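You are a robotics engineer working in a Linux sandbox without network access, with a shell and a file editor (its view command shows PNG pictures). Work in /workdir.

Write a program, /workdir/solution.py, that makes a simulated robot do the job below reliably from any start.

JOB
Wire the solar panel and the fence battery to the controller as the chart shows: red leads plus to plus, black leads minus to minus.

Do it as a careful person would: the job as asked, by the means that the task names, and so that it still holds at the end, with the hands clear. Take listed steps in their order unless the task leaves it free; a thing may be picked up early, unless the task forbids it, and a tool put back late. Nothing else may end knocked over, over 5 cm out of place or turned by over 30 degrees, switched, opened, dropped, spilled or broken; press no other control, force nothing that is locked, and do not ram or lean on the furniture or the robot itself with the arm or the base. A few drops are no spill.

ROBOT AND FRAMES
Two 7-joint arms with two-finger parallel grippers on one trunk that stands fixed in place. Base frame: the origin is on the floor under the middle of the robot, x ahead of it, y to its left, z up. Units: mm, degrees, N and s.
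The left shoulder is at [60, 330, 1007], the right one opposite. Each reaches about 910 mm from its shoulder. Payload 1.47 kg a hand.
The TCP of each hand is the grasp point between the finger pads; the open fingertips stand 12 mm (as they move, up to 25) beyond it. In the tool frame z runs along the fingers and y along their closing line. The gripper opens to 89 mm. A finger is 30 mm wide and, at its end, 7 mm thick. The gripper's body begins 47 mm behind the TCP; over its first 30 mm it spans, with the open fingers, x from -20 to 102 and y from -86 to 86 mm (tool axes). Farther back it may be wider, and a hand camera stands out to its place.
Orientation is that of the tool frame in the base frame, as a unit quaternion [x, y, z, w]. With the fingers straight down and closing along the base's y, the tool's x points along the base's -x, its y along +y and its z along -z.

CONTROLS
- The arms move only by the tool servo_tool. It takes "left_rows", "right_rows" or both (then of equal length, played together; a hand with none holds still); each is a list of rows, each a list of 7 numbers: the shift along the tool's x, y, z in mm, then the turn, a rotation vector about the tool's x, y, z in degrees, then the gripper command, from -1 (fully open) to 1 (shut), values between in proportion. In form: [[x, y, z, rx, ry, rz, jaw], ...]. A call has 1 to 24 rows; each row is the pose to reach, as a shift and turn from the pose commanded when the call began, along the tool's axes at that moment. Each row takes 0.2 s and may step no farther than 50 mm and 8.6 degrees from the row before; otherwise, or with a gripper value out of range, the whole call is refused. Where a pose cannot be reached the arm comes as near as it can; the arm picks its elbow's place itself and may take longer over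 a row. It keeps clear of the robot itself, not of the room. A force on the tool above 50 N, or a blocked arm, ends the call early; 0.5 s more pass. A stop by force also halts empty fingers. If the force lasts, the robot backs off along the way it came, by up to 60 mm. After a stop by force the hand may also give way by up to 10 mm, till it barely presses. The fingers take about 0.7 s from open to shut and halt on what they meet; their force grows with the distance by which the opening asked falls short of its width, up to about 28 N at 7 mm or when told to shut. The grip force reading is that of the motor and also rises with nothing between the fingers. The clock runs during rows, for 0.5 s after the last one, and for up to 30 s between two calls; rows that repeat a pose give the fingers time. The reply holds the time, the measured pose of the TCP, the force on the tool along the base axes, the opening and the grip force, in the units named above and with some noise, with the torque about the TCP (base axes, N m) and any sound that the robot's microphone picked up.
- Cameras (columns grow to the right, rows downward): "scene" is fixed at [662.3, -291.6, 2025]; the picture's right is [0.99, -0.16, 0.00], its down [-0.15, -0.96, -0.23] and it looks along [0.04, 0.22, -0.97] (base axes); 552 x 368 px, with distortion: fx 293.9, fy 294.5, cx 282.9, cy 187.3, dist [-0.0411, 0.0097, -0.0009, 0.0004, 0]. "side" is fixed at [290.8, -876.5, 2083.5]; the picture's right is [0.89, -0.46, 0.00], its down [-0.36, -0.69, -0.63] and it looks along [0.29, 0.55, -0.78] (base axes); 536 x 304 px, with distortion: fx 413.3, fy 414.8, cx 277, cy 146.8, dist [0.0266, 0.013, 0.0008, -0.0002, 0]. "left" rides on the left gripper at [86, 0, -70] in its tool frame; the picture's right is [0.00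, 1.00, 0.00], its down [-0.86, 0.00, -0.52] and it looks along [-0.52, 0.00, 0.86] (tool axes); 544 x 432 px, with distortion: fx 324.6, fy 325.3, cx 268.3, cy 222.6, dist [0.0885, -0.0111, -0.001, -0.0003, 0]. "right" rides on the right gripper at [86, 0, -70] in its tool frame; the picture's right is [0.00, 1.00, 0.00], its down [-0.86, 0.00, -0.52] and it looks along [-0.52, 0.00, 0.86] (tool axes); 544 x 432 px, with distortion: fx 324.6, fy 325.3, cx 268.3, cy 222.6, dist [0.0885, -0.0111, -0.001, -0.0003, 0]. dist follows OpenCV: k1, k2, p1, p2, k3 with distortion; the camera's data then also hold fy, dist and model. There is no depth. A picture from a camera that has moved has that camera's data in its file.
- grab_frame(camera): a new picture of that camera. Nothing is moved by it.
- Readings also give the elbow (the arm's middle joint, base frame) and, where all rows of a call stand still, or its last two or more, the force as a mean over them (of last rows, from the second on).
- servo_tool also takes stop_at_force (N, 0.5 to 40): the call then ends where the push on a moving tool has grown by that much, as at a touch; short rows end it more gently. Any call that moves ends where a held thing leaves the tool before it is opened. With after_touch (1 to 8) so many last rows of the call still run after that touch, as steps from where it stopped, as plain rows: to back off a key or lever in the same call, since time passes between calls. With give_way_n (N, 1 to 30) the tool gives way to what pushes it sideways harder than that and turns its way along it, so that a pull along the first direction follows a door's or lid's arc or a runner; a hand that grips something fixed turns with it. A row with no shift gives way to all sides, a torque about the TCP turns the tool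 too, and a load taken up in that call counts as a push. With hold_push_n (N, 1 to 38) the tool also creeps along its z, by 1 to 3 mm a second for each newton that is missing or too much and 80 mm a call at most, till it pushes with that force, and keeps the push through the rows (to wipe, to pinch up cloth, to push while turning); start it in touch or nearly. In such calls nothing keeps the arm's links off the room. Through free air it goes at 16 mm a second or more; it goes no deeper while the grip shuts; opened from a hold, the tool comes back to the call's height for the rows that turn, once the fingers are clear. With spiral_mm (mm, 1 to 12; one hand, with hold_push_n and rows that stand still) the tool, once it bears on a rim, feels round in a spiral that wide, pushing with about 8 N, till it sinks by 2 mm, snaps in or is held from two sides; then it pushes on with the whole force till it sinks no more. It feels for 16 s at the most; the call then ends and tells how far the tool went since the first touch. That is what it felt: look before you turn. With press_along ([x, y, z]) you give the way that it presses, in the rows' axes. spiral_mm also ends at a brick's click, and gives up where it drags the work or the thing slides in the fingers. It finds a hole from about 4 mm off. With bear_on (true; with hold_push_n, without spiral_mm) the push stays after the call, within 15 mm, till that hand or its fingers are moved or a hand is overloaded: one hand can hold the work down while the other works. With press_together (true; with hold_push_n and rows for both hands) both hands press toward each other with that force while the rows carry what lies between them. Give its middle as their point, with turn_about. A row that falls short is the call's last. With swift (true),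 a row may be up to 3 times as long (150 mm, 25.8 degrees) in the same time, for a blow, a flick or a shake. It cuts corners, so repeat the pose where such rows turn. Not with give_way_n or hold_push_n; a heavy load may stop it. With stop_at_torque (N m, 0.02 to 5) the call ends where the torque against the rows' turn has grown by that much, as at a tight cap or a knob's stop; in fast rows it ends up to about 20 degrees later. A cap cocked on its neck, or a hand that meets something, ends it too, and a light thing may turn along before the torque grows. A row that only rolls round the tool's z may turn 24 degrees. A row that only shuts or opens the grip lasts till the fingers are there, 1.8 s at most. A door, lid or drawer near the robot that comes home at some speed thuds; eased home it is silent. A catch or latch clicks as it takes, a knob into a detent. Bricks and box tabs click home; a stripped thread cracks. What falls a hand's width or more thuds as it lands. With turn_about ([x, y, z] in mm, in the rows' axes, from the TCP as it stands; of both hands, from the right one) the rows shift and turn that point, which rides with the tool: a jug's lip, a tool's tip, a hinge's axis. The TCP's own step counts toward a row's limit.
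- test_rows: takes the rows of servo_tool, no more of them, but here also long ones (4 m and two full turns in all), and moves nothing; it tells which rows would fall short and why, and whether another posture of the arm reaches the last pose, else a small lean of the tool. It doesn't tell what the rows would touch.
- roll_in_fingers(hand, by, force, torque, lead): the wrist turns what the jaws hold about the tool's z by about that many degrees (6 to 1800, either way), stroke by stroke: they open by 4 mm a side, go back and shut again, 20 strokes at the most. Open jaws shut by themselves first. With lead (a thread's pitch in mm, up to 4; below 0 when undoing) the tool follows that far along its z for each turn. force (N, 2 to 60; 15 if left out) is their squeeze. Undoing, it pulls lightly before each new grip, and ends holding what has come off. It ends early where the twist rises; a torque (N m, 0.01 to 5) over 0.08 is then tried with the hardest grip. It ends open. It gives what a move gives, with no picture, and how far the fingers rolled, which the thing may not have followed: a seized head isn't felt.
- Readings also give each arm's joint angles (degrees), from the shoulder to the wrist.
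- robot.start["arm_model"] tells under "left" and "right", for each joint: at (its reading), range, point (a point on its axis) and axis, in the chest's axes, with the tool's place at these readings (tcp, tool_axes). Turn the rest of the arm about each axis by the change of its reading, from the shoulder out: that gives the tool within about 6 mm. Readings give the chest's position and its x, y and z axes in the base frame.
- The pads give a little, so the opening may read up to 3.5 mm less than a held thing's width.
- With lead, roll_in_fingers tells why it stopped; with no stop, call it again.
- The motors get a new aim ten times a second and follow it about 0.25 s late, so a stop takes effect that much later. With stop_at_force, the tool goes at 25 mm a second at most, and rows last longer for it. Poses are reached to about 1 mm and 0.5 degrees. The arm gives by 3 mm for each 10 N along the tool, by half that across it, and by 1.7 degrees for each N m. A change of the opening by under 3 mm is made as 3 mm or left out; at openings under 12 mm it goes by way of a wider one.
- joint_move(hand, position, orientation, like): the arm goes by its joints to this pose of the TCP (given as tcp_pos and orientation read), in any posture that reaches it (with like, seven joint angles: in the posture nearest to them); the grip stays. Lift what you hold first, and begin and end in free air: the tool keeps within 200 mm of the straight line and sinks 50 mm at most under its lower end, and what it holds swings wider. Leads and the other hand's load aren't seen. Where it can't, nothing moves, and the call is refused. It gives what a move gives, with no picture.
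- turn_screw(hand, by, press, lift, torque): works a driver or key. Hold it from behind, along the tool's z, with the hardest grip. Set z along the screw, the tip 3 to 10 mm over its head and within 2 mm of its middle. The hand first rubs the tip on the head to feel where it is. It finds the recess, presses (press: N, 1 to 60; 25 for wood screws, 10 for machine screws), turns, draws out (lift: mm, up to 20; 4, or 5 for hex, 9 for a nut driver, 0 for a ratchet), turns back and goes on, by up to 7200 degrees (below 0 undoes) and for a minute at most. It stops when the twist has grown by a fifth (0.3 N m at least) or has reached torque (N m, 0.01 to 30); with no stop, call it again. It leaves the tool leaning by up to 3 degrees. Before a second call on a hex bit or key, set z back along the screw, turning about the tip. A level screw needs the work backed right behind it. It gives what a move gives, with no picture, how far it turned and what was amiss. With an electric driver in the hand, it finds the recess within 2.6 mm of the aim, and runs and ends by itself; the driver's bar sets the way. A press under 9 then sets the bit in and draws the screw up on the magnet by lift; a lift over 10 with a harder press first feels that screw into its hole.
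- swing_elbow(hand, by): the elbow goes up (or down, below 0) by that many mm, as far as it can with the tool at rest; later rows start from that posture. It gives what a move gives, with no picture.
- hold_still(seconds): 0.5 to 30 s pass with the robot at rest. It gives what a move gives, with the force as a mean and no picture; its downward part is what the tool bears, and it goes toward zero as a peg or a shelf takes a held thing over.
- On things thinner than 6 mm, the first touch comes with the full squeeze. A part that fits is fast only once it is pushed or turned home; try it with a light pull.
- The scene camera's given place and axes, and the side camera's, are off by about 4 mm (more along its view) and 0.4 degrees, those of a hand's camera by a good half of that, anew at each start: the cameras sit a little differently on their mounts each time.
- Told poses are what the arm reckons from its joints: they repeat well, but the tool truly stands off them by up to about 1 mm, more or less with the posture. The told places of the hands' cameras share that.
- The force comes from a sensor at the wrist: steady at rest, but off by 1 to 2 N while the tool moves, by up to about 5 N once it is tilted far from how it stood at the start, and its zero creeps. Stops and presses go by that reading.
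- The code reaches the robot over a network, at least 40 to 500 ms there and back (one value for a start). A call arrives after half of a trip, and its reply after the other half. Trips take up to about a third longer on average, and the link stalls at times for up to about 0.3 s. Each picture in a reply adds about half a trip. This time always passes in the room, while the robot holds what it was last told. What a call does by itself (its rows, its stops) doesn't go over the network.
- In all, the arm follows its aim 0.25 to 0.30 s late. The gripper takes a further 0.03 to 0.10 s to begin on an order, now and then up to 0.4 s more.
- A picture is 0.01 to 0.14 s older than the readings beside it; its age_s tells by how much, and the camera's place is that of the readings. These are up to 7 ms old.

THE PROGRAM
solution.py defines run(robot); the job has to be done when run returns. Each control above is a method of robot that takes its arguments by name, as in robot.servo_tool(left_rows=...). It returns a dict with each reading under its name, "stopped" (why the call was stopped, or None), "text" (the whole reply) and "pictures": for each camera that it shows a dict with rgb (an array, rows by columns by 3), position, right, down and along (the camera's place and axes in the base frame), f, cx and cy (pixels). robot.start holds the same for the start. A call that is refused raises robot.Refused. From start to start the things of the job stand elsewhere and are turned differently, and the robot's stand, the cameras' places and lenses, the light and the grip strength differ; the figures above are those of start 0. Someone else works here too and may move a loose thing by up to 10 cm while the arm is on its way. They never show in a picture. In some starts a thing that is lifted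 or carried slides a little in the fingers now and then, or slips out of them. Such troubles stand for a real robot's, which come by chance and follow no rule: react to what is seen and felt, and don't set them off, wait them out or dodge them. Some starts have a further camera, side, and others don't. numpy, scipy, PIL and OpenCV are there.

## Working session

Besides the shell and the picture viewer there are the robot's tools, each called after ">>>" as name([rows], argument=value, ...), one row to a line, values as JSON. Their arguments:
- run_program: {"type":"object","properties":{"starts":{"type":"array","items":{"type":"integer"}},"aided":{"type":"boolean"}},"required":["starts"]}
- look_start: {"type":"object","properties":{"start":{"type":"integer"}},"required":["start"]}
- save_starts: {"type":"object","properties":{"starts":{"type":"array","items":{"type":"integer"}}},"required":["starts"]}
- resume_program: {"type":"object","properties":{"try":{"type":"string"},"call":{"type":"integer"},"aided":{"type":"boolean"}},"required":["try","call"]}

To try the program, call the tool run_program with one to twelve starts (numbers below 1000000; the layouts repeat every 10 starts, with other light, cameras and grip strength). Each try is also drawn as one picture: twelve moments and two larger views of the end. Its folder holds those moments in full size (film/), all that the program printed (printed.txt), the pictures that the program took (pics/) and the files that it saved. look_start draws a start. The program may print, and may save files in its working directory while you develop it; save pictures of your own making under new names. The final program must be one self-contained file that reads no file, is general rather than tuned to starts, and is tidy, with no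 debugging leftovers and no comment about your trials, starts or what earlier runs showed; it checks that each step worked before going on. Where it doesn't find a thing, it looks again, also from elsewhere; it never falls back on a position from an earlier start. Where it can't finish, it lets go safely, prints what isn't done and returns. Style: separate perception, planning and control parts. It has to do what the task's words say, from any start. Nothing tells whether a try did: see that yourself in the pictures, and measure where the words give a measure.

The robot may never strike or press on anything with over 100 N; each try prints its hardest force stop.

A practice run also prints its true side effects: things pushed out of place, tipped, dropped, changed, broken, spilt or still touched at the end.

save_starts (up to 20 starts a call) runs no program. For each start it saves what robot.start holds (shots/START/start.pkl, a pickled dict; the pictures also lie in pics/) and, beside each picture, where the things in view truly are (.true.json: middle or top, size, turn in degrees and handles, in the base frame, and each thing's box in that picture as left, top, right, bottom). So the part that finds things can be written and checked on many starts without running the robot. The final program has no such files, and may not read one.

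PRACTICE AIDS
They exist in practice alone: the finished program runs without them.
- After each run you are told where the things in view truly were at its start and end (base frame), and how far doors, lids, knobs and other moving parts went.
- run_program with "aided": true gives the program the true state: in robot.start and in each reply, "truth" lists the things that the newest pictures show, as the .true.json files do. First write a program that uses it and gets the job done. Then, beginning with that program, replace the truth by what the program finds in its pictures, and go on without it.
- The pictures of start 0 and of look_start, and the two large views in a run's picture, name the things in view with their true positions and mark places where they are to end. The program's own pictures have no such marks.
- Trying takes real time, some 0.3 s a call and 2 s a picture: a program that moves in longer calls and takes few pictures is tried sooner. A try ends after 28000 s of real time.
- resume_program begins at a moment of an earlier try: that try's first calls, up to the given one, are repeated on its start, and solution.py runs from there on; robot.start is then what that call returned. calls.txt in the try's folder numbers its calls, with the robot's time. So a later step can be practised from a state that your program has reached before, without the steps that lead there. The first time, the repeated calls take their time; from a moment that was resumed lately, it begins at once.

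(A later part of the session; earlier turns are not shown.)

View /workdir/view/a.png

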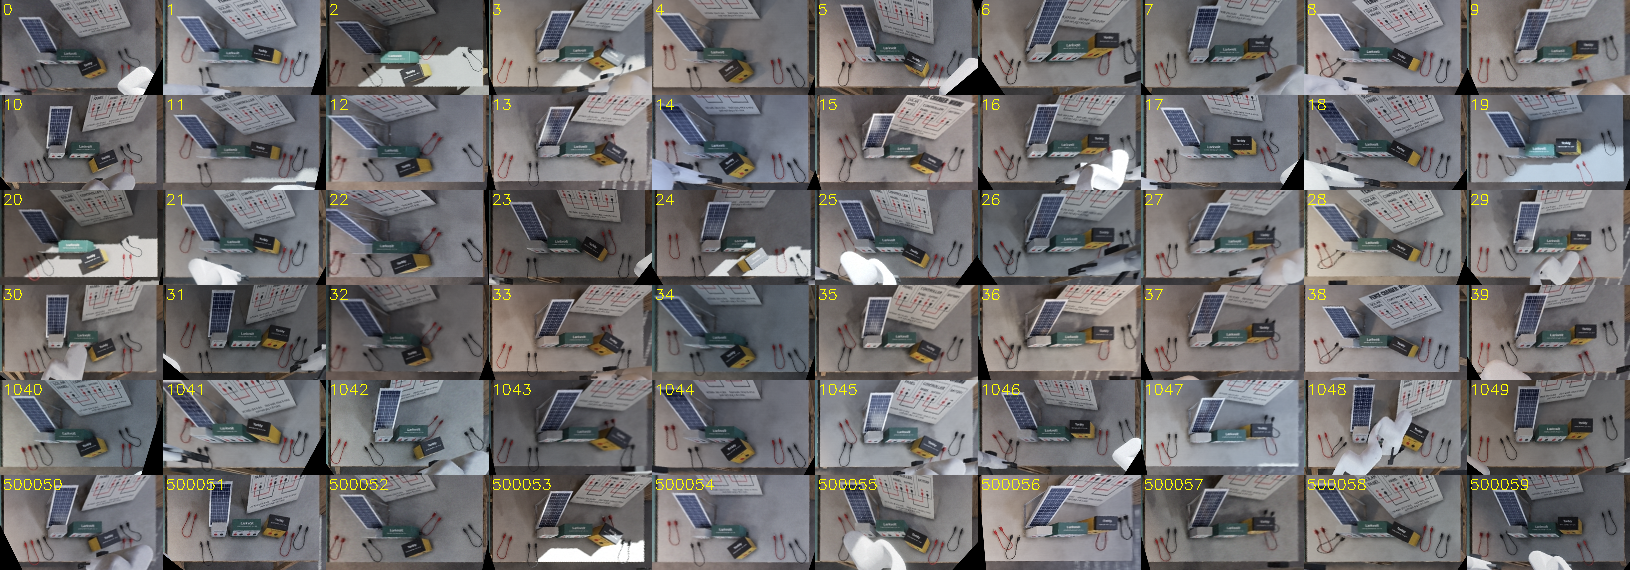

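>>> run_program(starts=[20,19,24,500053,11,1047,8,26,15,32,500056,28], aided=true)

```text
start 20: the program ran to its end; ended at 46 s after 36 calls; force stops 0; side effects: none; picture: runs/009_start20/film.png
truly, at the start (base frame, mm): red lead middle [551.0, 420.0, 743.0]; red plug middle [646.0, 479.0, 747.0], turned -73.0 degrees; red plug middle [662.0, 427.0, 747.0], turned -73.0 degrees; black lead middle [586.0, 305.0, 743.0]; black plug middle [670.0, 377.0, 747.0], turned -63.0 degrees; black plug middle [695.0, 329.0, 747.0], turned -63.0 degrees; red lead middle [568.0, -335.0, 743.0]; red plug middle [676.0, -307.0, 747.0], turned -89.0 degrees; red plug middle [677.0, -361.0, 747.0], turned -89.0 degrees; black lead middle [718.0, -381.0, 743.0]; black plug middle [784.0, -286.0, 747.0], turned -69.0 degrees; black plug middle [803.0, -336.0, 747.0], turned -69.0 degrees; fence battery middle [653.0, -105.0, 793.0], turned -68.0 degrees
truly, at the end (base frame, mm): red lead middle [551.0, 420.0, 743.0]; red plug middle [646.0, 479.0, 747.0], turned -73.0 degrees; red plug middle [662.0, 427.0, 747.0], turned -73.0 degrees; black lead middle [586.0, 305.0, 743.0]; black plug middle [670.0, 377.0, 747.0], turned -63.0 degrees; black plug middle [695.0, 329.0, 747.0], turned -63.0 degrees; red lead middle [568.0, -335.0, 743.0]; red plug middle [676.0, -307.0, 747.0], turned -89.0 degrees; red plug middle [677.0, -361.0, 747.0], turned -89.0 degrees; black lead middle [718.0, -381.0, 743.0]; black plug middle [784.0, -286.0, 747.0], turned -69.0 degrees; black plug middle [803.0, -336.0, 747.0], turned -69.0 degrees; fence battery middle [653.0, -105.0, 793.0], turned -68.0 degrees; wiring chart middle [1049.0, -153.0, 873.0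], turned -78.0 degrees

start 19: the program ran to its end; ended at 42 s after 36 calls; force stops 0; side effects: none; picture: runs/009_start19/film.png
truly, at the start (base frame, mm): red lead middle [615.0, 555.0, 743.0]; red plug middle [725.0, 570.0, 747.0], turned -96.0 degrees; red plug middle [719.0, 516.0, 747.0], turned -96.0 degrees; black lead middle [625.0, 337.0, 743.0]; black plug middle [710.0, 409.0, 747.0], turned -63.0 degrees; black plug middle [734.0, 361.0, 747.0], turned -63.0 degrees; red lead middle [547.0, -276.0, 743.0]; red plug middle [635.0, -208.0, 747.0], turned -66.0 degrees; red plug middle [657.0, -257.0, 747.0], turned -66.0 degrees; black lead middle [786.0, -461.0, 743.0]; black plug middle [881.0, -403.0, 747.0], turned -72.0 degrees; black plug middle [897.0, -454.0, 747.0], turned -72.0 degrees; fence battery middle [771.0, -162.0, 793.0], turned -90.0 degrees
truly, at the end (base frame, mm): red lead middle [615.0, 555.0, 743.0]; red plug middle [725.0, 570.0, 747.0], turned -96.0 degrees; red plug middle [719.0, 516.0, 747.0], turned -96.0 degrees; black lead middle [625.0, 337.0, 743.0]; black plug middle [710.0, 409.0, 747.0], turned -63.0 degrees; black plug middle [734.0, 361.0, 747.0], turned -63.0 degrees; red lead middle [547.0, -276.0, 743.0]; red plug middle [635.0, -208.0, 747.0], turned -66.0 degrees; red plug middle [657.0, -257.0, 747.0], turned -66.0 degrees; black lead middle [786.0, -461.0, 743.0]; black plug middle [881.0, -403.0, 747.0], turned -72.0 degrees; black plug middle [897.0, -454.0, 747.0], turned -72.0 degrees; fence battery middle [771.0, -162.0, 793.0], turned -90.0 degrees

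start 24: the program ran to its end; ended at 39 s after 36 calls; force stops 2, the hardest at 50 N; side effects: none; picture: runs/009_start24/film.png
truly, at the start (base frame, mm): red lead middle [716.0, 513.0, 743.0]; red plug middle [821.0, 549.0, 747.0], turned -85.0 degrees; red plug middle [825.0, 495.0, 747.0], turned -85.0 degrees; black lead middle [545.0, 313.0, 743.0]; black plug middle [643.0, 365.0, 747.0], turned -76.0 degrees; black plug middle [656.0, 312.0, 747.0], turned -76.0 degrees; red lead middle [605.0, -337.0, 743.0]; red plug middle [708.0, -294.0, 747.0], turned -81.0 degrees; red plug middle [716.0, -347.0, 747.0], turned -81.0 degrees; black lead middle [567.0, -494.0, 743.0]; black plug middle [648.0, -418.0, 747.0], turned -61.0 degrees; black plug middle [674.0, -466.0, 747.0], turned -61.0 degrees; fence battery middle [618.0, -66.0, 793.0], turned -54.0 degrees
truly, at the end (base frame, mm): red lead middle [716.0, 513.0, 743.0]; red plug middle [821.0, 549.0, 747.0], turned -85.0 degrees; red plug middle [825.0, 495.0, 747.0], turned -85.0 degrees; black lead middle [545.0, 313.0, 743.0]; black plug middle [643.0, 365.0, 747.0], turned -76.0 degrees; black plug middle [656.0, 312.0, 747.0], turned -76.0 degrees; red lead middle [605.0, -337.0, 743.0]; red plug middle [708.0, -294.0, 747.0], turned -81.0 degrees; red plug middle [716.0, -347.0, 747.0], turned -81.0 degrees; black lead middle [567.0, -494.0, 743.0]; black plug middle [648.0, -418.0, 747.0], turned -61.0 degrees; black plug middle [674.0, -466.0, 747.0], turned -61.0 degrees; fence battery middle [618.0, -66.0, 793.0], turned -54.0 degrees

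start 500053: the program ran to its end; ended at 58 s after 36 calls; force stops 0; side effects: none; picture: runs/009_start500053/film.png
truly, at the start (base frame, mm): red lead middle [604.0, 569.0, 743.0]; red plug middle [715.0, 558.0, 747.0], turned -110.0 degrees; red plug middle [697.0, 507.0, 747.0], turned -110.0 degrees; black lead middle [534.0, 331.0, 743.0]; black plug middle [641.0, 361.0, 747.0], turned -88.0 degrees; black plug middle [643.0, 307.0, 747.0], turned -88.0 degrees; red lead middle [757.0, -293.0, 743.0]; red plug middle [853.0, -237.0, 747.0], turned -74.0 degrees; red plug middle [868.0, -289.0, 747.0], turned -73.0 degrees; black lead middle [563.0, -403.0, 743.0]; black plug middle [673.0, -395.0, 747.0], turned -100.0 degrees; black plug middle [664.0, -448.0, 747.0], turned -100.0 degrees; fence battery middle [705.0, -190.0, 793.0], turned -121.0 degrees
truly, at the end (base frame, mm): red lead middle [604.0, 569.0, 743.0]; red plug middle [715.0, 558.0, 747.0], turned -110.0 degrees; red plug middle [697.0, 507.0, 747.0], turned -110.0 degrees; black lead middle [534.0, 331.0, 743.0]; black plug middle [641.0, 361.0, 747.0], turned -88.0 degrees; black plug middle [643.0, 307.0, 747.0], turned -88.0 degrees; red lead middle [757.0, -293.0, 743.0]; red plug middle [853.0, -237.0, 747.0], turned -74.0 degrees; red plug middle [868.0, -289.0, 747.0], turned -73.0 degrees; black lead middle [563.0, -403.0, 743.0]; black plug middle [673.0, -395.0, 747.0], turned -100.0 degrees; black plug middle [664.0, -448.0, 747.0], turned -100.0 degrees; fence battery middle [705.0, -190.0, 793.0], turned -121.0 degrees

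start 11: the program ran to its end; ended at 46 s after 36 calls; force stops 1, the hardest at 50 N; side effects: none; picture: runs/009_start11/film.png
truly, at the start (base frame, mm): red lead middle [770.0, 485.0, 743.0]; red plug middle [881.0, 474.0, 747.0], turned -110.0 degrees; red plug middle [863.0, 423.0, 747.0], turned -110.0 degrees; black lead middle [542.0, 328.0, 743.0]; black plug middle [641.0, 377.0, 747.0], turned -78.0 degrees; black plug middle [652.0, 324.0, 747.0], turned -78.0 degrees; red lead middle [615.0, -298.0, 743.0]; red plug middle [726.0, -301.0, 747.0], turned -106.0 degrees; red plug middle [712.0, -353.0, 747.0], turned -106.0 degrees; black lead middle [665.0, -406.0, 743.0]; black plug middle [775.0, -414.0, 747.0], turned -108.0 degrees; black plug middle [759.0, -465.0, 747.0], turned -108.0 degrees
truly, at the end (base frame, mm): red lead middle [770.0, 485.0, 743.0]; red plug middle [881.0, 474.0, 747.0], turned -110.0 degrees; red plug middle [863.0, 423.0, 747.0], turned -110.0 degrees; black lead middle [542.0, 328.0, 743.0]; black plug middle [641.0, 377.0, 747.0], turned -78.0 degrees; black plug middle [652.0, 324.0, 747.0], turned -78.0 degrees; red lead middle [615.0, -298.0, 743.0]; red plug middle [726.0, -301.0, 747.0], turned -106.0 degrees; red plug middle [712.0, -353.0, 747.0], turned -106.0 degrees; black lead middle [665.0, -406.0, 743.0]; black plug middle [775.0, -414.0, 747.0], turned -108.0 degrees; black plug middle [759.0, -465.0, 747.0], turned -108.0 degrees; fence battery middle [749.0, -187.0, 793.0], turned -101.0 degrees; wiring chart middle [1034.0, -160.0, 873.0], turned -75.0 degrees

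start 1047: the program ran to its end; ended at 39 s after 36 calls; force stops 0; side effects: none; picture: runs/009_start1047/film.png
truly, at the start (base frame, mm): red lead middle [581.0, 502.0, 743.0]; red plug middle [674.0, 562.0, 747.0], turned -69.0 degrees; red plug middle [688.0, 520.0, 747.0], turned -68.0 degrees; black lead middle [648.0, 441.0, 743.0]; black plug middle [756.0, 466.0, 747.0], turned -91.0 degrees; black plug middle [755.0, 412.0, 747.0], turned -91.0 degrees; red lead middle [669.0, -348.0, 743.0]; red plug middle [759.0, -283.0, 747.0], turned -68.0 degrees; red plug middle [779.0, -334.0, 747.0], turned -68.0 degrees; black lead middle [801.0, -357.0, 743.0]; black plug middle [904.0, -306.0, 747.0], turned -107.0 degrees; black plug middle [888.0, -358.0, 747.0], turned -107.0 degrees
truly, at the end (base frame, mm): red lead middle [581.0, 502.0, 743.0]; red plug middle [674.0, 562.0, 747.0], turned -69.0 degrees; red plug middle [688.0, 520.0, 747.0], turned -68.0 degrees; black lead middle [648.0, 441.0, 743.0]; black plug middle [756.0, 466.0, 747.0], turned -91.0 degrees; black plug middle [755.0, 412.0, 747.0], turned -91.0 degrees; red lead middle [669.0, -348.0, 743.0]; red plug middle [759.0, -283.0, 747.0], turned -68.0 degrees; red plug middle [779.0, -334.0, 747.0], turned -68.0 degrees; black lead middle [801.0, -357.0, 743.0]; black plug middle [904.0, -306.0, 747.0], turned -107.0 degrees; black plug middle [888.0, -358.0, 747.0], turned -107.0 degrees; fence battery middle [775.0, -166.0, 793.0], turned -90.0 degrees; wiring chart middle [1125.0, -98.0, 873.0], turned -99.0 degrees

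start 8: the program ran to its end; ended at 49 s after 36 calls; force stops 0; side effects: none; picture: runs/009_start8/film.png
truly, at the start (base frame, mm): red lead middle [651.0, 501.0, 743.0]; red plug middle [745.0, 562.0, 747.0], turned -71.0 degrees; red plug middle [762.0, 510.0, 747.0], turned -71.0 degrees; black lead middle [625.0, 432.0, 769.0]; black plug middle [728.0, 388.0, 749.0], turned 158.0 degrees; black plug middle [688.0, 356.0, 747.0], turned -165.0 degrees; red lead middle [660.0, -294.0, 743.0]; red plug middle [772.0, -291.0, 747.0], turned -102.0 degrees; red plug middle [760.0, -343.0, 747.0], turned -102.0 degrees; black lead middle [603.0, -421.0, 743.0]; black plug middle [714.0, -424.0, 747.0], turned -106.0 degrees; black plug middle [700.0, -476.0, 747.0], turned -106.0 degrees; fence battery middle [699.0, -171.0, 793.0], turned -117.0 degrees
truly, at the end (base frame, mm): red lead middle [651.0, 501.0, 743.0]; red plug middle [745.0, 562.0, 747.0], turned -71.0 degrees; red plug middle [762.0, 510.0, 747.0], turned -71.0 degrees; black lead middle [625.0, 432.0, 769.0]; black plug middle [728.0, 388.0, 749.0], turned 158.0 degrees; black plug middle [688.0, 356.0, 747.0], turned -165.0 degrees; red lead middle [660.0, -294.0, 743.0]; red plug middle [772.0, -291.0, 747.0], turned -102.0 degrees; red plug middle [760.0, -343.0, 747.0], turned -102.0 degrees; black lead middle [603.0, -421.0, 743.0]; black plug middle [714.0, -424.0, 747.0], turned -106.0 degrees; black plug middle [700.0, -476.0, 747.0], turned -106.0 degrees; fence battery middle [699.0, -171.0, 793.0], turned -117.0 degrees; wiring chart middle [1015.0, -209.0, 873.0], turned -69.0 degrees

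start 26: the program ran to its end; ended at 43 s after 36 calls; force stops 0; side effects: none; picture: runs/009_start26/film.png
truly, at the start (base frame, mm): red lead middle [665.0, 463.0, 743.0]; red plug middle [741.0, 544.0, 747.0], turned -57.0 degrees; red plug middle [771.0, 499.0, 747.0], turned -57.0 degrees; black lead middle [593.0, 415.0, 744.0]; black plug middle [703.0, 415.0, 747.0], turned -105.0 degrees; black plug middle [690.0, 359.0, 747.0], turned -106.0 degrees; red lead middle [667.0, -312.0, 743.0]; red plug middle [777.0, -296.0, 747.0], turned -96.0 degrees; red plug middle [772.0, -350.0, 747.0], turned -96.0 degrees; black lead middle [749.0, -511.0, 743.0]; black plug middle [842.0, -452.0, 747.0], turned -72.0 degrees; black plug middle [859.0, -503.0, 747.0], turned -72.0 degrees; fence battery middle [774.0, -178.0, 793.0], turned -91.0 degrees
truly, at the end (base frame, mm): red lead middle [665.0, 463.0, 743.0]; red plug middle [741.0, 544.0, 747.0], turned -57.0 degrees; red plug middle [771.0, 499.0, 747.0], turned -57.0 degrees; black lead middle [593.0, 415.0, 744.0]; black plug middle [703.0, 415.0, 747.0], turned -105.0 degrees; black plug middle [690.0, 359.0, 747.0], turned -106.0 degrees; red lead middle [667.0, -312.0, 743.0]; red plug middle [777.0, -296.0, 747.0], turned -96.0 degrees; red plug middle [772.0, -350.0, 747.0], turned -96.0 degrees; black lead middle [749.0, -511.0, 743.0]; black plug middle [842.0, -452.0, 747.0], turned -72.0 degrees; black plug middle [859.0, -503.0, 747.0], turned -72.0 degrees; fence battery middle [774.0, -178.0, 793.0], turned -91.0 degrees

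start 15: the program ran to its end; ended at 45 s after 36 calls; force stops 1, the hardest at 50 N; side effects: none; picture: runs/009_start15/film.png
truly, at the start (base frame, mm): red lead middle [758.0, 412.0, 743.0]; red plug middle [842.0, 485.0, 747.0], turned -63.0 degrees; red plug middle [867.0, 437.0, 747.0], turned -63.0 degrees; black lead middle [578.0, 452.0, 743.0]; black plug middle [689.0, 451.0, 747.0], turned -104.0 degrees; black plug middle [675.0, 399.0, 747.0], turned -104.0 degrees; red lead middle [559.0, -270.0, 743.0]; red plug middle [669.0, -285.0, 747.0], turned -111.0 degrees; red plug middle [649.0, -335.0, 747.0], turned -111.0 degrees; black lead middle [662.0, -422.0, 743.0]; black plug middle [772.0, -434.0, 747.0], turned -110.0 degrees; black plug middle [753.0, -485.0, 747.0], turned -110.0 degrees; fence battery middle [647.0, -150.0, 793.0], turned -116.0 degrees
truly, at the end (base frame, mm): red lead middle [758.0, 412.0, 743.0]; red plug middle [842.0, 485.0, 747.0], turned -63.0 degrees; red plug middle [867.0, 437.0, 747.0], turned -63.0 degrees; black lead middle [578.0, 452.0, 743.0]; black plug middle [689.0, 451.0, 747.0], turned -104.0 degrees; black plug middle [675.0, 399.0, 747.0], turned -104.0 degrees; red lead middle [559.0, -270.0, 743.0]; red plug middle [669.0, -285.0, 747.0], turned -111.0 degrees; red plug middle [649.0, -335.0, 747.0], turned -111.0 degrees; black lead middle [662.0, -422.0, 743.0]; black plug middle [772.0, -434.0, 747.0], turned -110.0 degrees; black plug middle [753.0, -485.0, 747.0], turned -110.0 degrees; fence battery middle [647.0, -150.0, 793.0], turned -116.0 degrees

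start 32: the program ran to its end; ended at 45 s after 36 calls; force stops 0; side effects: none; picture: runs/009_start32/film.png
truly, at the start (base frame, mm): red lead middle [598.0, 600.0, 743.0]; red plug middle [708.0, 582.0, 747.0], turned -113.0 degrees; red plug middle [687.0, 532.0, 747.0], turned -113.0 degrees; black lead middle [576.0, 284.0, 743.0]; black plug middle [648.0, 369.0, 747.0], turned -54.0 degrees; black plug middle [679.0, 325.0, 747.0], turned -54.0 degrees; red lead middle [788.0, -142.0, 743.0]; red plug middle [890.0, -188.0, 747.0], turned -128.0 degrees; red plug middle [855.0, -229.0, 747.0], turned -128.0 degrees; black lead middle [694.0, -511.0, 743.0]; black plug middle [764.0, -425.0, 747.0], turned -53.0 degrees; black plug middle [797.0, -468.0, 747.0], turned -53.0 degrees; fence battery middle [624.0, -88.0, 793.0], turned -70.0 degrees
truly, at the end (base frame, mm): red lead middle [598.0, 600.0, 743.0]; red plug middle [708.0, 582.0, 747.0], turned -113.0 degrees; red plug middle [687.0, 532.0, 747.0], turned -113.0 degrees; black lead middle [576.0, 284.0, 743.0]; black plug middle [648.0, 369.0, 747.0], turned -54.0 degrees; black plug middle [679.0, 325.0, 747.0], turned -54.0 degrees; red lead middle [788.0, -142.0, 743.0]; red plug middle [890.0, -188.0, 747.0], turned -128.0 degrees; red plug middle [855.0, -229.0, 747.0], turned -128.0 degrees; black lead middle [694.0, -511.0, 743.0]; black plug middle [764.0, -425.0, 747.0], turned -53.0 degrees; black plug middle [797.0, -468.0, 747.0], turned -53.0 degrees; fence battery middle [624.0, -88.0, 793.0], turned -70.0 degrees

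start 500056: the program ran to its end; ended at 53 s after 36 calls; force stops 0; side effects: none; picture: runs/009_start500056/film.png
truly, at the start (base frame, mm): red lead middle [665.0, 463.0, 743.0]; red plug middle [741.0, 544.0, 747.0], turned -57.0 degrees; red plug middle [771.0, 499.0, 747.0], turned -57.0 degrees; black lead middle [593.0, 415.0, 744.0]; black plug middle [703.0, 415.0, 747.0], turned -105.0 degrees; black plug middle [690.0, 359.0, 747.0], turned -106.0 degrees; red lead middle [667.0, -312.0, 743.0]; red plug middle [777.0, -296.0, 747.0], turned -96.0 degrees; red plug middle [772.0, -350.0, 747.0], turned -96.0 degrees; black lead middle [749.0, -511.0, 743.0]; black plug middle [842.0, -452.0, 747.0], turned -72.0 degrees; black plug middle [859.0, -503.0, 747.0], turned -72.0 degrees
truly, at the end (base frame, mm): red lead middle [665.0, 463.0, 743.0]; red plug middle [741.0, 544.0, 747.0], turned -57.0 degrees; red plug middle [771.0, 499.0, 747.0], turned -57.0 degrees; black lead middle [593.0, 415.0, 744.0]; black plug middle [703.0, 415.0, 747.0], turned -105.0 degrees; black plug middle [690.0, 359.0, 747.0], turned -106.0 degrees; red lead middle [667.0, -312.0, 743.0]; red plug middle [777.0, -296.0, 747.0], turned -96.0 degrees; red plug middle [772.0, -350.0, 747.0], turned -96.0 degrees; black lead middle [749.0, -511.0, 743.0]; black plug middle [842.0, -452.0, 747.0], turned -72.0 degrees; black plug middle [859.0, -503.0, 747.0], turned -72.0 degrees; fence battery middle [774.0, -178.0, 793.0], turned -91.0 degrees

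start 28: the program ran to its end; ended at 43 s after 36 calls; force stops 0; side effects: none; picture: runs/009_start28/film.png
truly, at the start (base frame, mm): red lead middle [651.0, 501.0, 743.0]; red plug middle [745.0, 562.0, 747.0], turned -71.0 degrees; red plug middle [762.0, 510.0, 747.0], turned -71.0 degrees; black lead middle [625.0, 432.0, 769.0]; black plug middle [728.0, 388.0, 749.0], turned 158.0 degrees; black plug middle [688.0, 356.0, 747.0], turned -165.0 degrees; red lead middle [660.0, -294.0, 743.0]; red plug middle [772.0, -291.0, 747.0], turned -102.0 degrees; red plug middle [760.0, -343.0, 747.0], turned -102.0 degrees; black lead middle [603.0, -421.0, 743.0]; black plug middle [714.0, -424.0, 747.0], turned -106.0 degrees; black plug middle [700.0, -476.0, 747.0], turned -106.0 degrees; fence battery middle [699.0, -171.0, 793.0], turned -117.0 degrees
truly, at the end (base frame, mm): red lead middle [651.0, 501.0, 743.0]; red plug middle [745.0, 562.0, 747.0], turned -71.0 degrees; red plug middle [762.0, 510.0, 747.0], turned -71.0 degrees; black lead middle [625.0, 432.0, 769.0]; black plug middle [728.0, 388.0, 749.0], turned 158.0 degrees; black plug middle [688.0, 356.0, 747.0], turned -165.0 degrees; red lead middle [660.0, -294.0, 743.0]; red plug middle [772.0, -291.0, 747.0], turned -102.0 degrees; red plug middle [760.0, -343.0, 747.0], turned -102.0 degrees; black lead middle [603.0, -421.0, 743.0]; black plug middle [714.0, -424.0, 747.0], turned -106.0 degrees; black plug middle [700.0, -476.0, 747.0], turned -106.0 degrees; fence battery middle [699.0, -171.0, 793.0], turned -117.0 degrees; wiring chart middle [1015.0, -209.0, 873.0], turned -69.0 degrees
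```

```bash
cd /workdir; python3 - <<'E'
import pickle,numpy as np
for s in (26,24,11,15):
    log=pickle.load(open(f'runs/009_start{s}/log.pkl','rb'))
    print(s,[(l[0],np.round(l[2]['position']).astype(int).tolist()) for l in log[:-1]])
E
cat runs/009_start{24,11,15}/printed.txt | head; head -20 runs/009_start11/calls.txt | tr '\n' ';'
```

```text
26 [('top', [600, 430, 1119]), ('top', [741, 430, 1119]), ('dev', [510, 200, 1039]), ('dev', [531, 20, 1039]), ('sock', [601, 60, 929]), ('sock', [600, 240, 929]), ('close', [731, 522, 950]), ('close', [672, 387, 949]), ('top', [601, -370, 1119]), ('top', [740, -330, 1119]), ('dev', [511, -231, 1040]), ('dev', [530, -51, 1039]), ('sock', [541, -171, 989]), ('close', [750, -323, 985]), ('close', [826, -479, 985]), ('shut', [826, -478, 984]), ('half', [826, -478, 984])]
24 [('top', [600, 430, 1120]), ('top', [740, 430, 1120]), ('dev', [510, 200, 1040]), ('dev', [531, 21, 1039]), ('sock', [585, 47, 963]), ('sock', [600, 240, 929]), ('close', [698, 324, 922]), ('close', [625, 339, 949]), ('top', [601, -370, 1119]), ('top', [741, -330, 1119]), ('dev', [510, -231, 1039]), ('dev', [530, -50, 1039]), ('sock', [540, -171, 989]), ('close', [687, -321, 984]), ('close', [636, -442, 984]), ('shut', [636, -442, 984]), ('half', [636, -442, 984])]
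11 [('top', [599, 429, 1119]), ('top', [740, 429, 1119]), ('dev', [510, 199, 1039]), ('dev', [529, 18, 1039]), ('sock', [600, 59, 928]), ('sock', [600, 240, 929]), ('close', [696, 282, 924]), ('close', [620, 350, 949]), ('top', [599, -370, 1119]), ('top', [739, -330, 1119]), ('dev', [508, -231, 1039]), ('dev', [529, -51, 1039]), ('sock', [538, -171, 989]), ('close', [693, -328, 984]), ('close', [741, -439, 984]), ('shut', [740, -439, 984]), ('half', [740, -439, 984])]
15 [('top', [601, 430, 1119]), ('top', [740, 430, 1119]), ('dev', [510, 201, 1039]), ('dev', [530, 21, 1040]), ('sock', [600, 62, 929]), ('sock', [601, 241, 930]), ('close', [698, 293, 923]), ('close', [657, 425, 949]), ('top', [601, -370, 1118]), ('top', [741, -331, 1119]), ('dev', [511, -231, 1039]), ('dev', [531, -52, 1039]), ('sock', [540, -171, 988]), ('close', [635, -310, 984]), ('close', [738, -459, 983]), ('shut', [738, -459, 984]), ('half', [738, -459, 984])]
1 3.6 s joint_move;2 7.5 s joint_move;3 7.8 s grab_frame;4 9.7 s joint_move;5 9.9 s grab_frame;6 12.2 s joint_move;7 12.4 s grab_frame;8 14.5 s joint_move;9 14.8 s grab_frame;10 16.6 s joint_move;11 16.8 s grab_frame;12 18.7 s joint_move;13 19.0 s grab_frame;14 20.7 s joint_move;15 20.9 s grab_frame;16 22.6 s joint_move;17 22.8 s grab_frame;18 25.5 s joint_move;19 27.4 s joint_move;20 27.7 s grab_frame;
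```

```bash
cd /workdir && ls && cat kit.py && cat exp5.py && cat exp4.py && cat rm.py mont.py && ls runs
```

```text
exp1.py
exp2.py
exp3.py
exp4.py
exp5.py
kit.py
m1.py
m2.py
m3.py
mont.py
pics
rm.py
runs
shots
solution.py
start0
view
import numpy as np, cv2, time, pickle
from scipy.spatial.transform import Rotation as Rot
def unit(v):
    v=np.asarray(v,float); return v/np.linalg.norm(v)
def frame(yaw,tilt,flip=False):
    """yaw: heading of fingers' lean (deg); tilt: from straight down towards heading; camera behind unless flip"""
    h=np.array([np.cos(np.radians(yaw)),np.sin(np.radians(yaw)),0]); t=np.radians(tilt)
    z=h*np.sin(t)+np.array([0,0,-np.cos(t)]); x=-(h*np.cos(t)+np.array([0,0,np.sin(t)]))
    if flip: x=-x
    return np.column_stack([x,np.cross(z,x),z])
class Arm:
    def __init__(s,robot,name):
        s.r=robot; s.n=name; s.jaw=-1; s.take(robot.start); s.cp,s.cR=s.p,s.R
    def take(s,rep):
        s.rep=rep; s.p=np.array(rep[s.n+'_tcp_pos'],float); s.R=Rot.from_quat(rep[s.n+'_orientation']).as_matrix()
        s.f=np.array(rep[s.n+'_ft_force']); s.w=rep[s.n+'_width']; s.q=rep.get(s.n+'_joint angles')
    def go(s,p=None,R=None,jaw=None,step=40,astep=8,hold=0,**kw):
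        p=s.cp if p is None else np.array(p,float); R=s.cR if R is None else R
        if jaw is not None: s.jaw=jaw
        while True:
            d=s.cR.T@(p-s.cp); rv=Rot.from_matrix(s.cR.T@R).as_rotvec(degrees=True)
            n=int(max(1,np.ceil(np.linalg.norm(d)/step),np.ceil(np.linalg.norm(rv)/astep)))
            m=min(n,24-hold)
            rows=[[*map(float,d*k/n),*map(float,rv*k/n),s.jaw] for k in range(1,m+1)]
            rows+= [rows[-1]]*hold
            rep=s.r.servo_tool(**{s.n+'_rows':rows},**kw); s.take(rep)
            s.cp=s.cp+s.cR@d*m/n; s.cR=s.cR@Rot.from_rotvec(rv*m/n,degrees=True).as_matrix()
            if rep['stopped'] or np.linalg.norm(s.cp-s.p)>8 or 'hold_push_n' in kw:
                s.cp,s.cR=s.p,s.R; return rep
            if m==n: return rep
LOG=[]
def snap(robot,cam,tag=''):
    rep=robot.grab_frame(camera=cam); pic=rep['pictures'][cam]
    LOG.append((tag,cam,dict(pic),{k:v for k,v in rep.items() if k!='pictures'}))
    pickle.dump(LOG,open('log.pkl','wb'))
    return rep
def project(pic,P):
    P=np.atleast_2d(P).astype(float)-pic['position']
    z=P@pic['along']; x=P@pic['right']/z; y=P@pic['down']/z
    k1,k2,p1,p2,k3=pic['dist']; r2=x*x+y*y; g=1+k1*r2+k2*r2*r2+k3*r2**3
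    return np.column_stack([pic['cx']+pic['f']*(x*g+2*p1*x*y+p2*(r2+2*x*x)),pic['cy']+pic['fy']*(y*g+p1*(r2+2*y*y)+2*p2*x*y)])
def rays(pic,uv):
    K=np.array([[pic['f'],0,pic['cx']],[0,pic['fy'],pic['cy']],[0,0,1]])
    n=cv2.undistortPoints(np.array(uv,float).reshape(-1,1,2),K,np.array(pic['dist'],float)).reshape(-1,2)
    d=n[:,:1]*pic['right']+n[:,1:]*pic['down']+pic['along']
    return d/np.linalg.norm(d,axis=1,keepdims=True)
def onplane(pic,uv,p0,n):
    d=rays(pic,uv); t=(np.array(p0,float)-pic['position'])@n/(d@n); return pic['position']+d*t[:,None]
def jm(A,p,yaw,tilt):
    s=1 if A.n=='left' else -1
    az=np.degrees(np.arctan2(p[1]-330*s,p[0]-60)); R=frame(yaw,tilt,True)
    like=[-s*az,10,0,110,0,30,s*(yaw-az)]
    try:
        rep=A.r.joint_move(hand=A.n,position=[float(v) for v in p],orientation=[float(v) for v in Rot.from_matrix(R).as_quat()],like=[float(v) for v in like])
        A.take(rep); A.cp,A.cR=A.p,A.R
    except A.r.Refused as e:
        print('refused',p,yaw,tilt,e); A.go(p,R)
    pass
def view(A,cam,yaw,tilt,tag):
    R=frame(yaw,tilt,True); jm(A,np.array(cam)-R@[86,0,-70],yaw,tilt); snap(A.r,A.n,tag)
def run(robot):
    L=Arm(robot,'left'); R=Arm(robot,'right')
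    T=robot.start['truth']
    jm(R,[430,-480,1080],-20,20)
    view(L,[600,430,1120],10,36,'top'); view(L,[740,430,1120],5,31,'top')
    view(L,[510,200,1040],-15,50,'dev'); view(L,[530,20,1040],-25,50,'dev')
    view(L,[600,60,930],-15,48,'sock');view(L,[600,240,930],-5,48,'sock')
    for A,s in((L,1),(R,-1)):
        if s<0:
            jm(L,[430,480,1080],20,20)
            view(R,[600,-370,1120],-5,36,'top'); view(R,[740,-330,1120],0,31,'top')
            view(R,[510,-230,1040],10,48,'dev'); view(R,[530,-50,1040],20,48,'dev'); view(R,[540,-170,990],10,45,'sock')
        for col in('red','black'):
            P=[t for t in T if t['name']==col+' plug' and t['centre'][1]*s>0]
            if P:
                c=np.mean([t['centre'] for t in P],0); view(A,[min(c[0]-25,840),c[1],985 if s<0 else 950],0,36,'close')
    R.go(jaw=1,hold=2); snap(robot,'right','shut'); R.go(jaw=0.3,hold=2); snap(robot,'right','half')
    LOG.append(('start',None,None,{k:v for k,v in robot.start.items()})); pickle.dump(LOG,open('log.pkl','wb'))
def show(robot,tag,cams=('scene',)):
    for c in cams: rep=snap(robot,c,tag)
    print('  ',tag,[(t['centre'],t.get('yaw'),t.get('tilt')) for t in rep['truth'] if 'red plug' in t['name'] and t['centre'][1]>-50])
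    return rep['truth']
def brief(A,tag):
    r=A.rep; print(tag,'t',r['time_s'],'p',A.p,'f',A.f,'w',A.w,'q',np.round(A.q).astype(int),'|',(r['stopped'] or '')[20:80],'|',[l for l in r['text'].split('\n') if l.startswith(('heard','the'))])
def tcp_for(c,yaw,tilt):
    R=frame(yaw,tilt,True); h=np.array([np.cos(np.radians(yaw)),np.sin(np.radians(yaw)),0])
    t=np.radians(tilt)
    corner=np.array(c,float)+h*(8-30*np.cos(t))+[0,0,-5.5]
    return corner-R@[-15,0,25],R
def pick(robot,A,c,yaw,tilt):
    p,R=tcp_for(c,yaw,tilt)
    A.go([*p[:2],860],R,jaw=0.3); brief(A,'above'); snap(robot,A.n)
    A.go(p+[0,0,15]); A.go(p,step=6,stop_at_force=5); brief(A,'down'); snap(robot,A.n)
    A.go(jaw=1,hold=2); brief(A,'shut'); snap(robot,A.n)
def probe(robot,A,s,tilt,off,look=False):
    p,R=tcp_for(np.array(s,float)+[-27,*off],0,tilt)
    A.go(p+[-6,0,0],R,step=15,astep=4,hold=1); 
    if look: brief(A,'near'); show(robot,'near',('left',))
    A.go(p+[7,0,0],step=1,stop_at_force=7); brief(A,'probe %s depth %.1f'%(off,A.p[0]-p[0]))
    if look: show(robot,'probe',('left',))
    return p,R
def run(robot):
    L=Arm(robot,'left')
    L.go([480,300,1000],frame(90,0)); L.go(R=frame(0,0,True)); brief(L,'flip')
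    L.go([650,400,950],frame(0,40,True)); brief(L,'tilt'); snap(robot,'left')
    pick(robot,L,[863,423,747],-20,45)
    L.go(L.cp+[0,0,31],step=10); show(robot,'lift',('left',))
    p,R=tcp_for([600,400,778],0,45); L.go(p,R,step=15); brief(L,'c1'); show(robot,'mid')
    p,R=tcp_for([600,115,778],0,45); L.go(p,R,step=15); brief(L,'c2'); show(robot,'mid',('left','scene'))
    s=[700,115,778]
    for off in [(0,0),(0,1.5),(0,-1.5),(0,2.5),(0,-2.5),(0,-4),(1.5,0),(-1.5,0),(2.5,0),(-2.5,0)]:
        p,R=probe(robot,L,s,45,off,off in[(0,0),(0,-4)]); L.go(L.cp+[-10,0,0],step=3)
    p,R=probe(robot,L,s,45,(0,4))
    L.go(hold=2,hold_push_n=20,spiral_mm=6,press_along=list(R.T@[1,0,0])); brief(L,'spiral')
    show(robot,'spiral',('left',))
    L.go(L.p+[-4,0,0],step=1,hold=2); brief(L,'pull')
    L.go(jaw=0.45,hold=2); L.go(L.p+[-30,0,60],step=15); t=show(robot,'done',('left','scene'))
    b=[x for x in t if x['name']=='red plug' and x['centre'][1]>0 and x['centre'][2]<760][0]
    L.go([560,300,900])
    pick(robot,L,b['centre'],b['yaw']+90,25)
    L.go(L.cp+[0,0,40],step=10); show(robot,'lift',('left','scene'))
    p,R=tcp_for([600,265.5,778],0,25); L.go(p,R,step=15,astep=4); brief(L,'c1'); show(robot,'mid',('left','scene'))
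    p,R=probe(robot,L,[700,265.5,778],25,(0,0),True)
    L.go(p+[22,0,0],step=1,stop_at_force=25); brief(L,'push'); show(robot,'pushed',('left',))
    L.go(L.p+[-4,0,0],step=1,hold=2); brief(L,'pull')
    L.go(jaw=0.45,hold=2); L.go(L.p+[-30,0,60],step=15); t=show(robot,'done',('left','scene'))
import sys,cv2,glob
from mont import mont
d=glob.glob('runs/%03d_start%s'%(int(sys.argv[1].split(':')[0]),(sys.argv[1]+':*').split(':')[1]))[0]
a=int(sys.argv[2]) if len(sys.argv)>2 else 1; b=int(sys.argv[3]) if len(sys.argv)>3 else 9999
cols=int(sys.argv[4]) if len(sys.argv)>4 else 4; sc=float(sys.argv[5]) if len(sys.argv)>5 else 0.8
fs=sorted((f for f in glob.glob(d+'/pics/*.png') if a<=int(f.split('/')[-1].split('_')[0])<=b),key=lambda f:int(f.split('/')[-1].split('_')[0]))
ims=[]
for f in fs:
    im=cv2.imread(f)
    pass
    cv2.putText(im,f.split('/')[-1][:-4],(5,im.shape[0]-8),0,0.7,(0,255,255),2); ims.append(im)
print(len(ims)); cv2.imwrite('view/a.png',mont(ims,cols,sc))
import sys,cv2,numpy as np
def mont(ims,cols,scale=1):
    h=max(i.shape[0] for i in ims); w=max(i.shape[1] for i in ims)
    rows=(len(ims)+cols-1)//cols
    M=np.zeros((rows*h,cols*w,3),np.uint8)
    for k,i in enumerate(ims):
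        M[k//cols*h:k//cols*h+i.shape[0],k%cols*w:k%cols*w+i.shape[1]]=i
    if scale!=1: M=cv2.resize(M,None,fx=scale,fy=scale,interpolation=cv2.INTER_CUBIC if scale>1 else cv2.INTER_AREA)
    return M
if __name__=='__main__':
    out,cols,scale=sys.argv[1],int(sys.argv[2]),float(sys.argv[3])
    cv2.imwrite(out,mont([cv2.imread(f) for f in sys.argv[4:]],cols,scale))
002_start1
003_start1
004_start4
005_start1
006_start2
006_start3
009_start1047
009_start11
009_start15
009_start19
009_start20
009_start24
009_start26
009_start28
009_start32
009_start500053
009_start500056
009_start8
```

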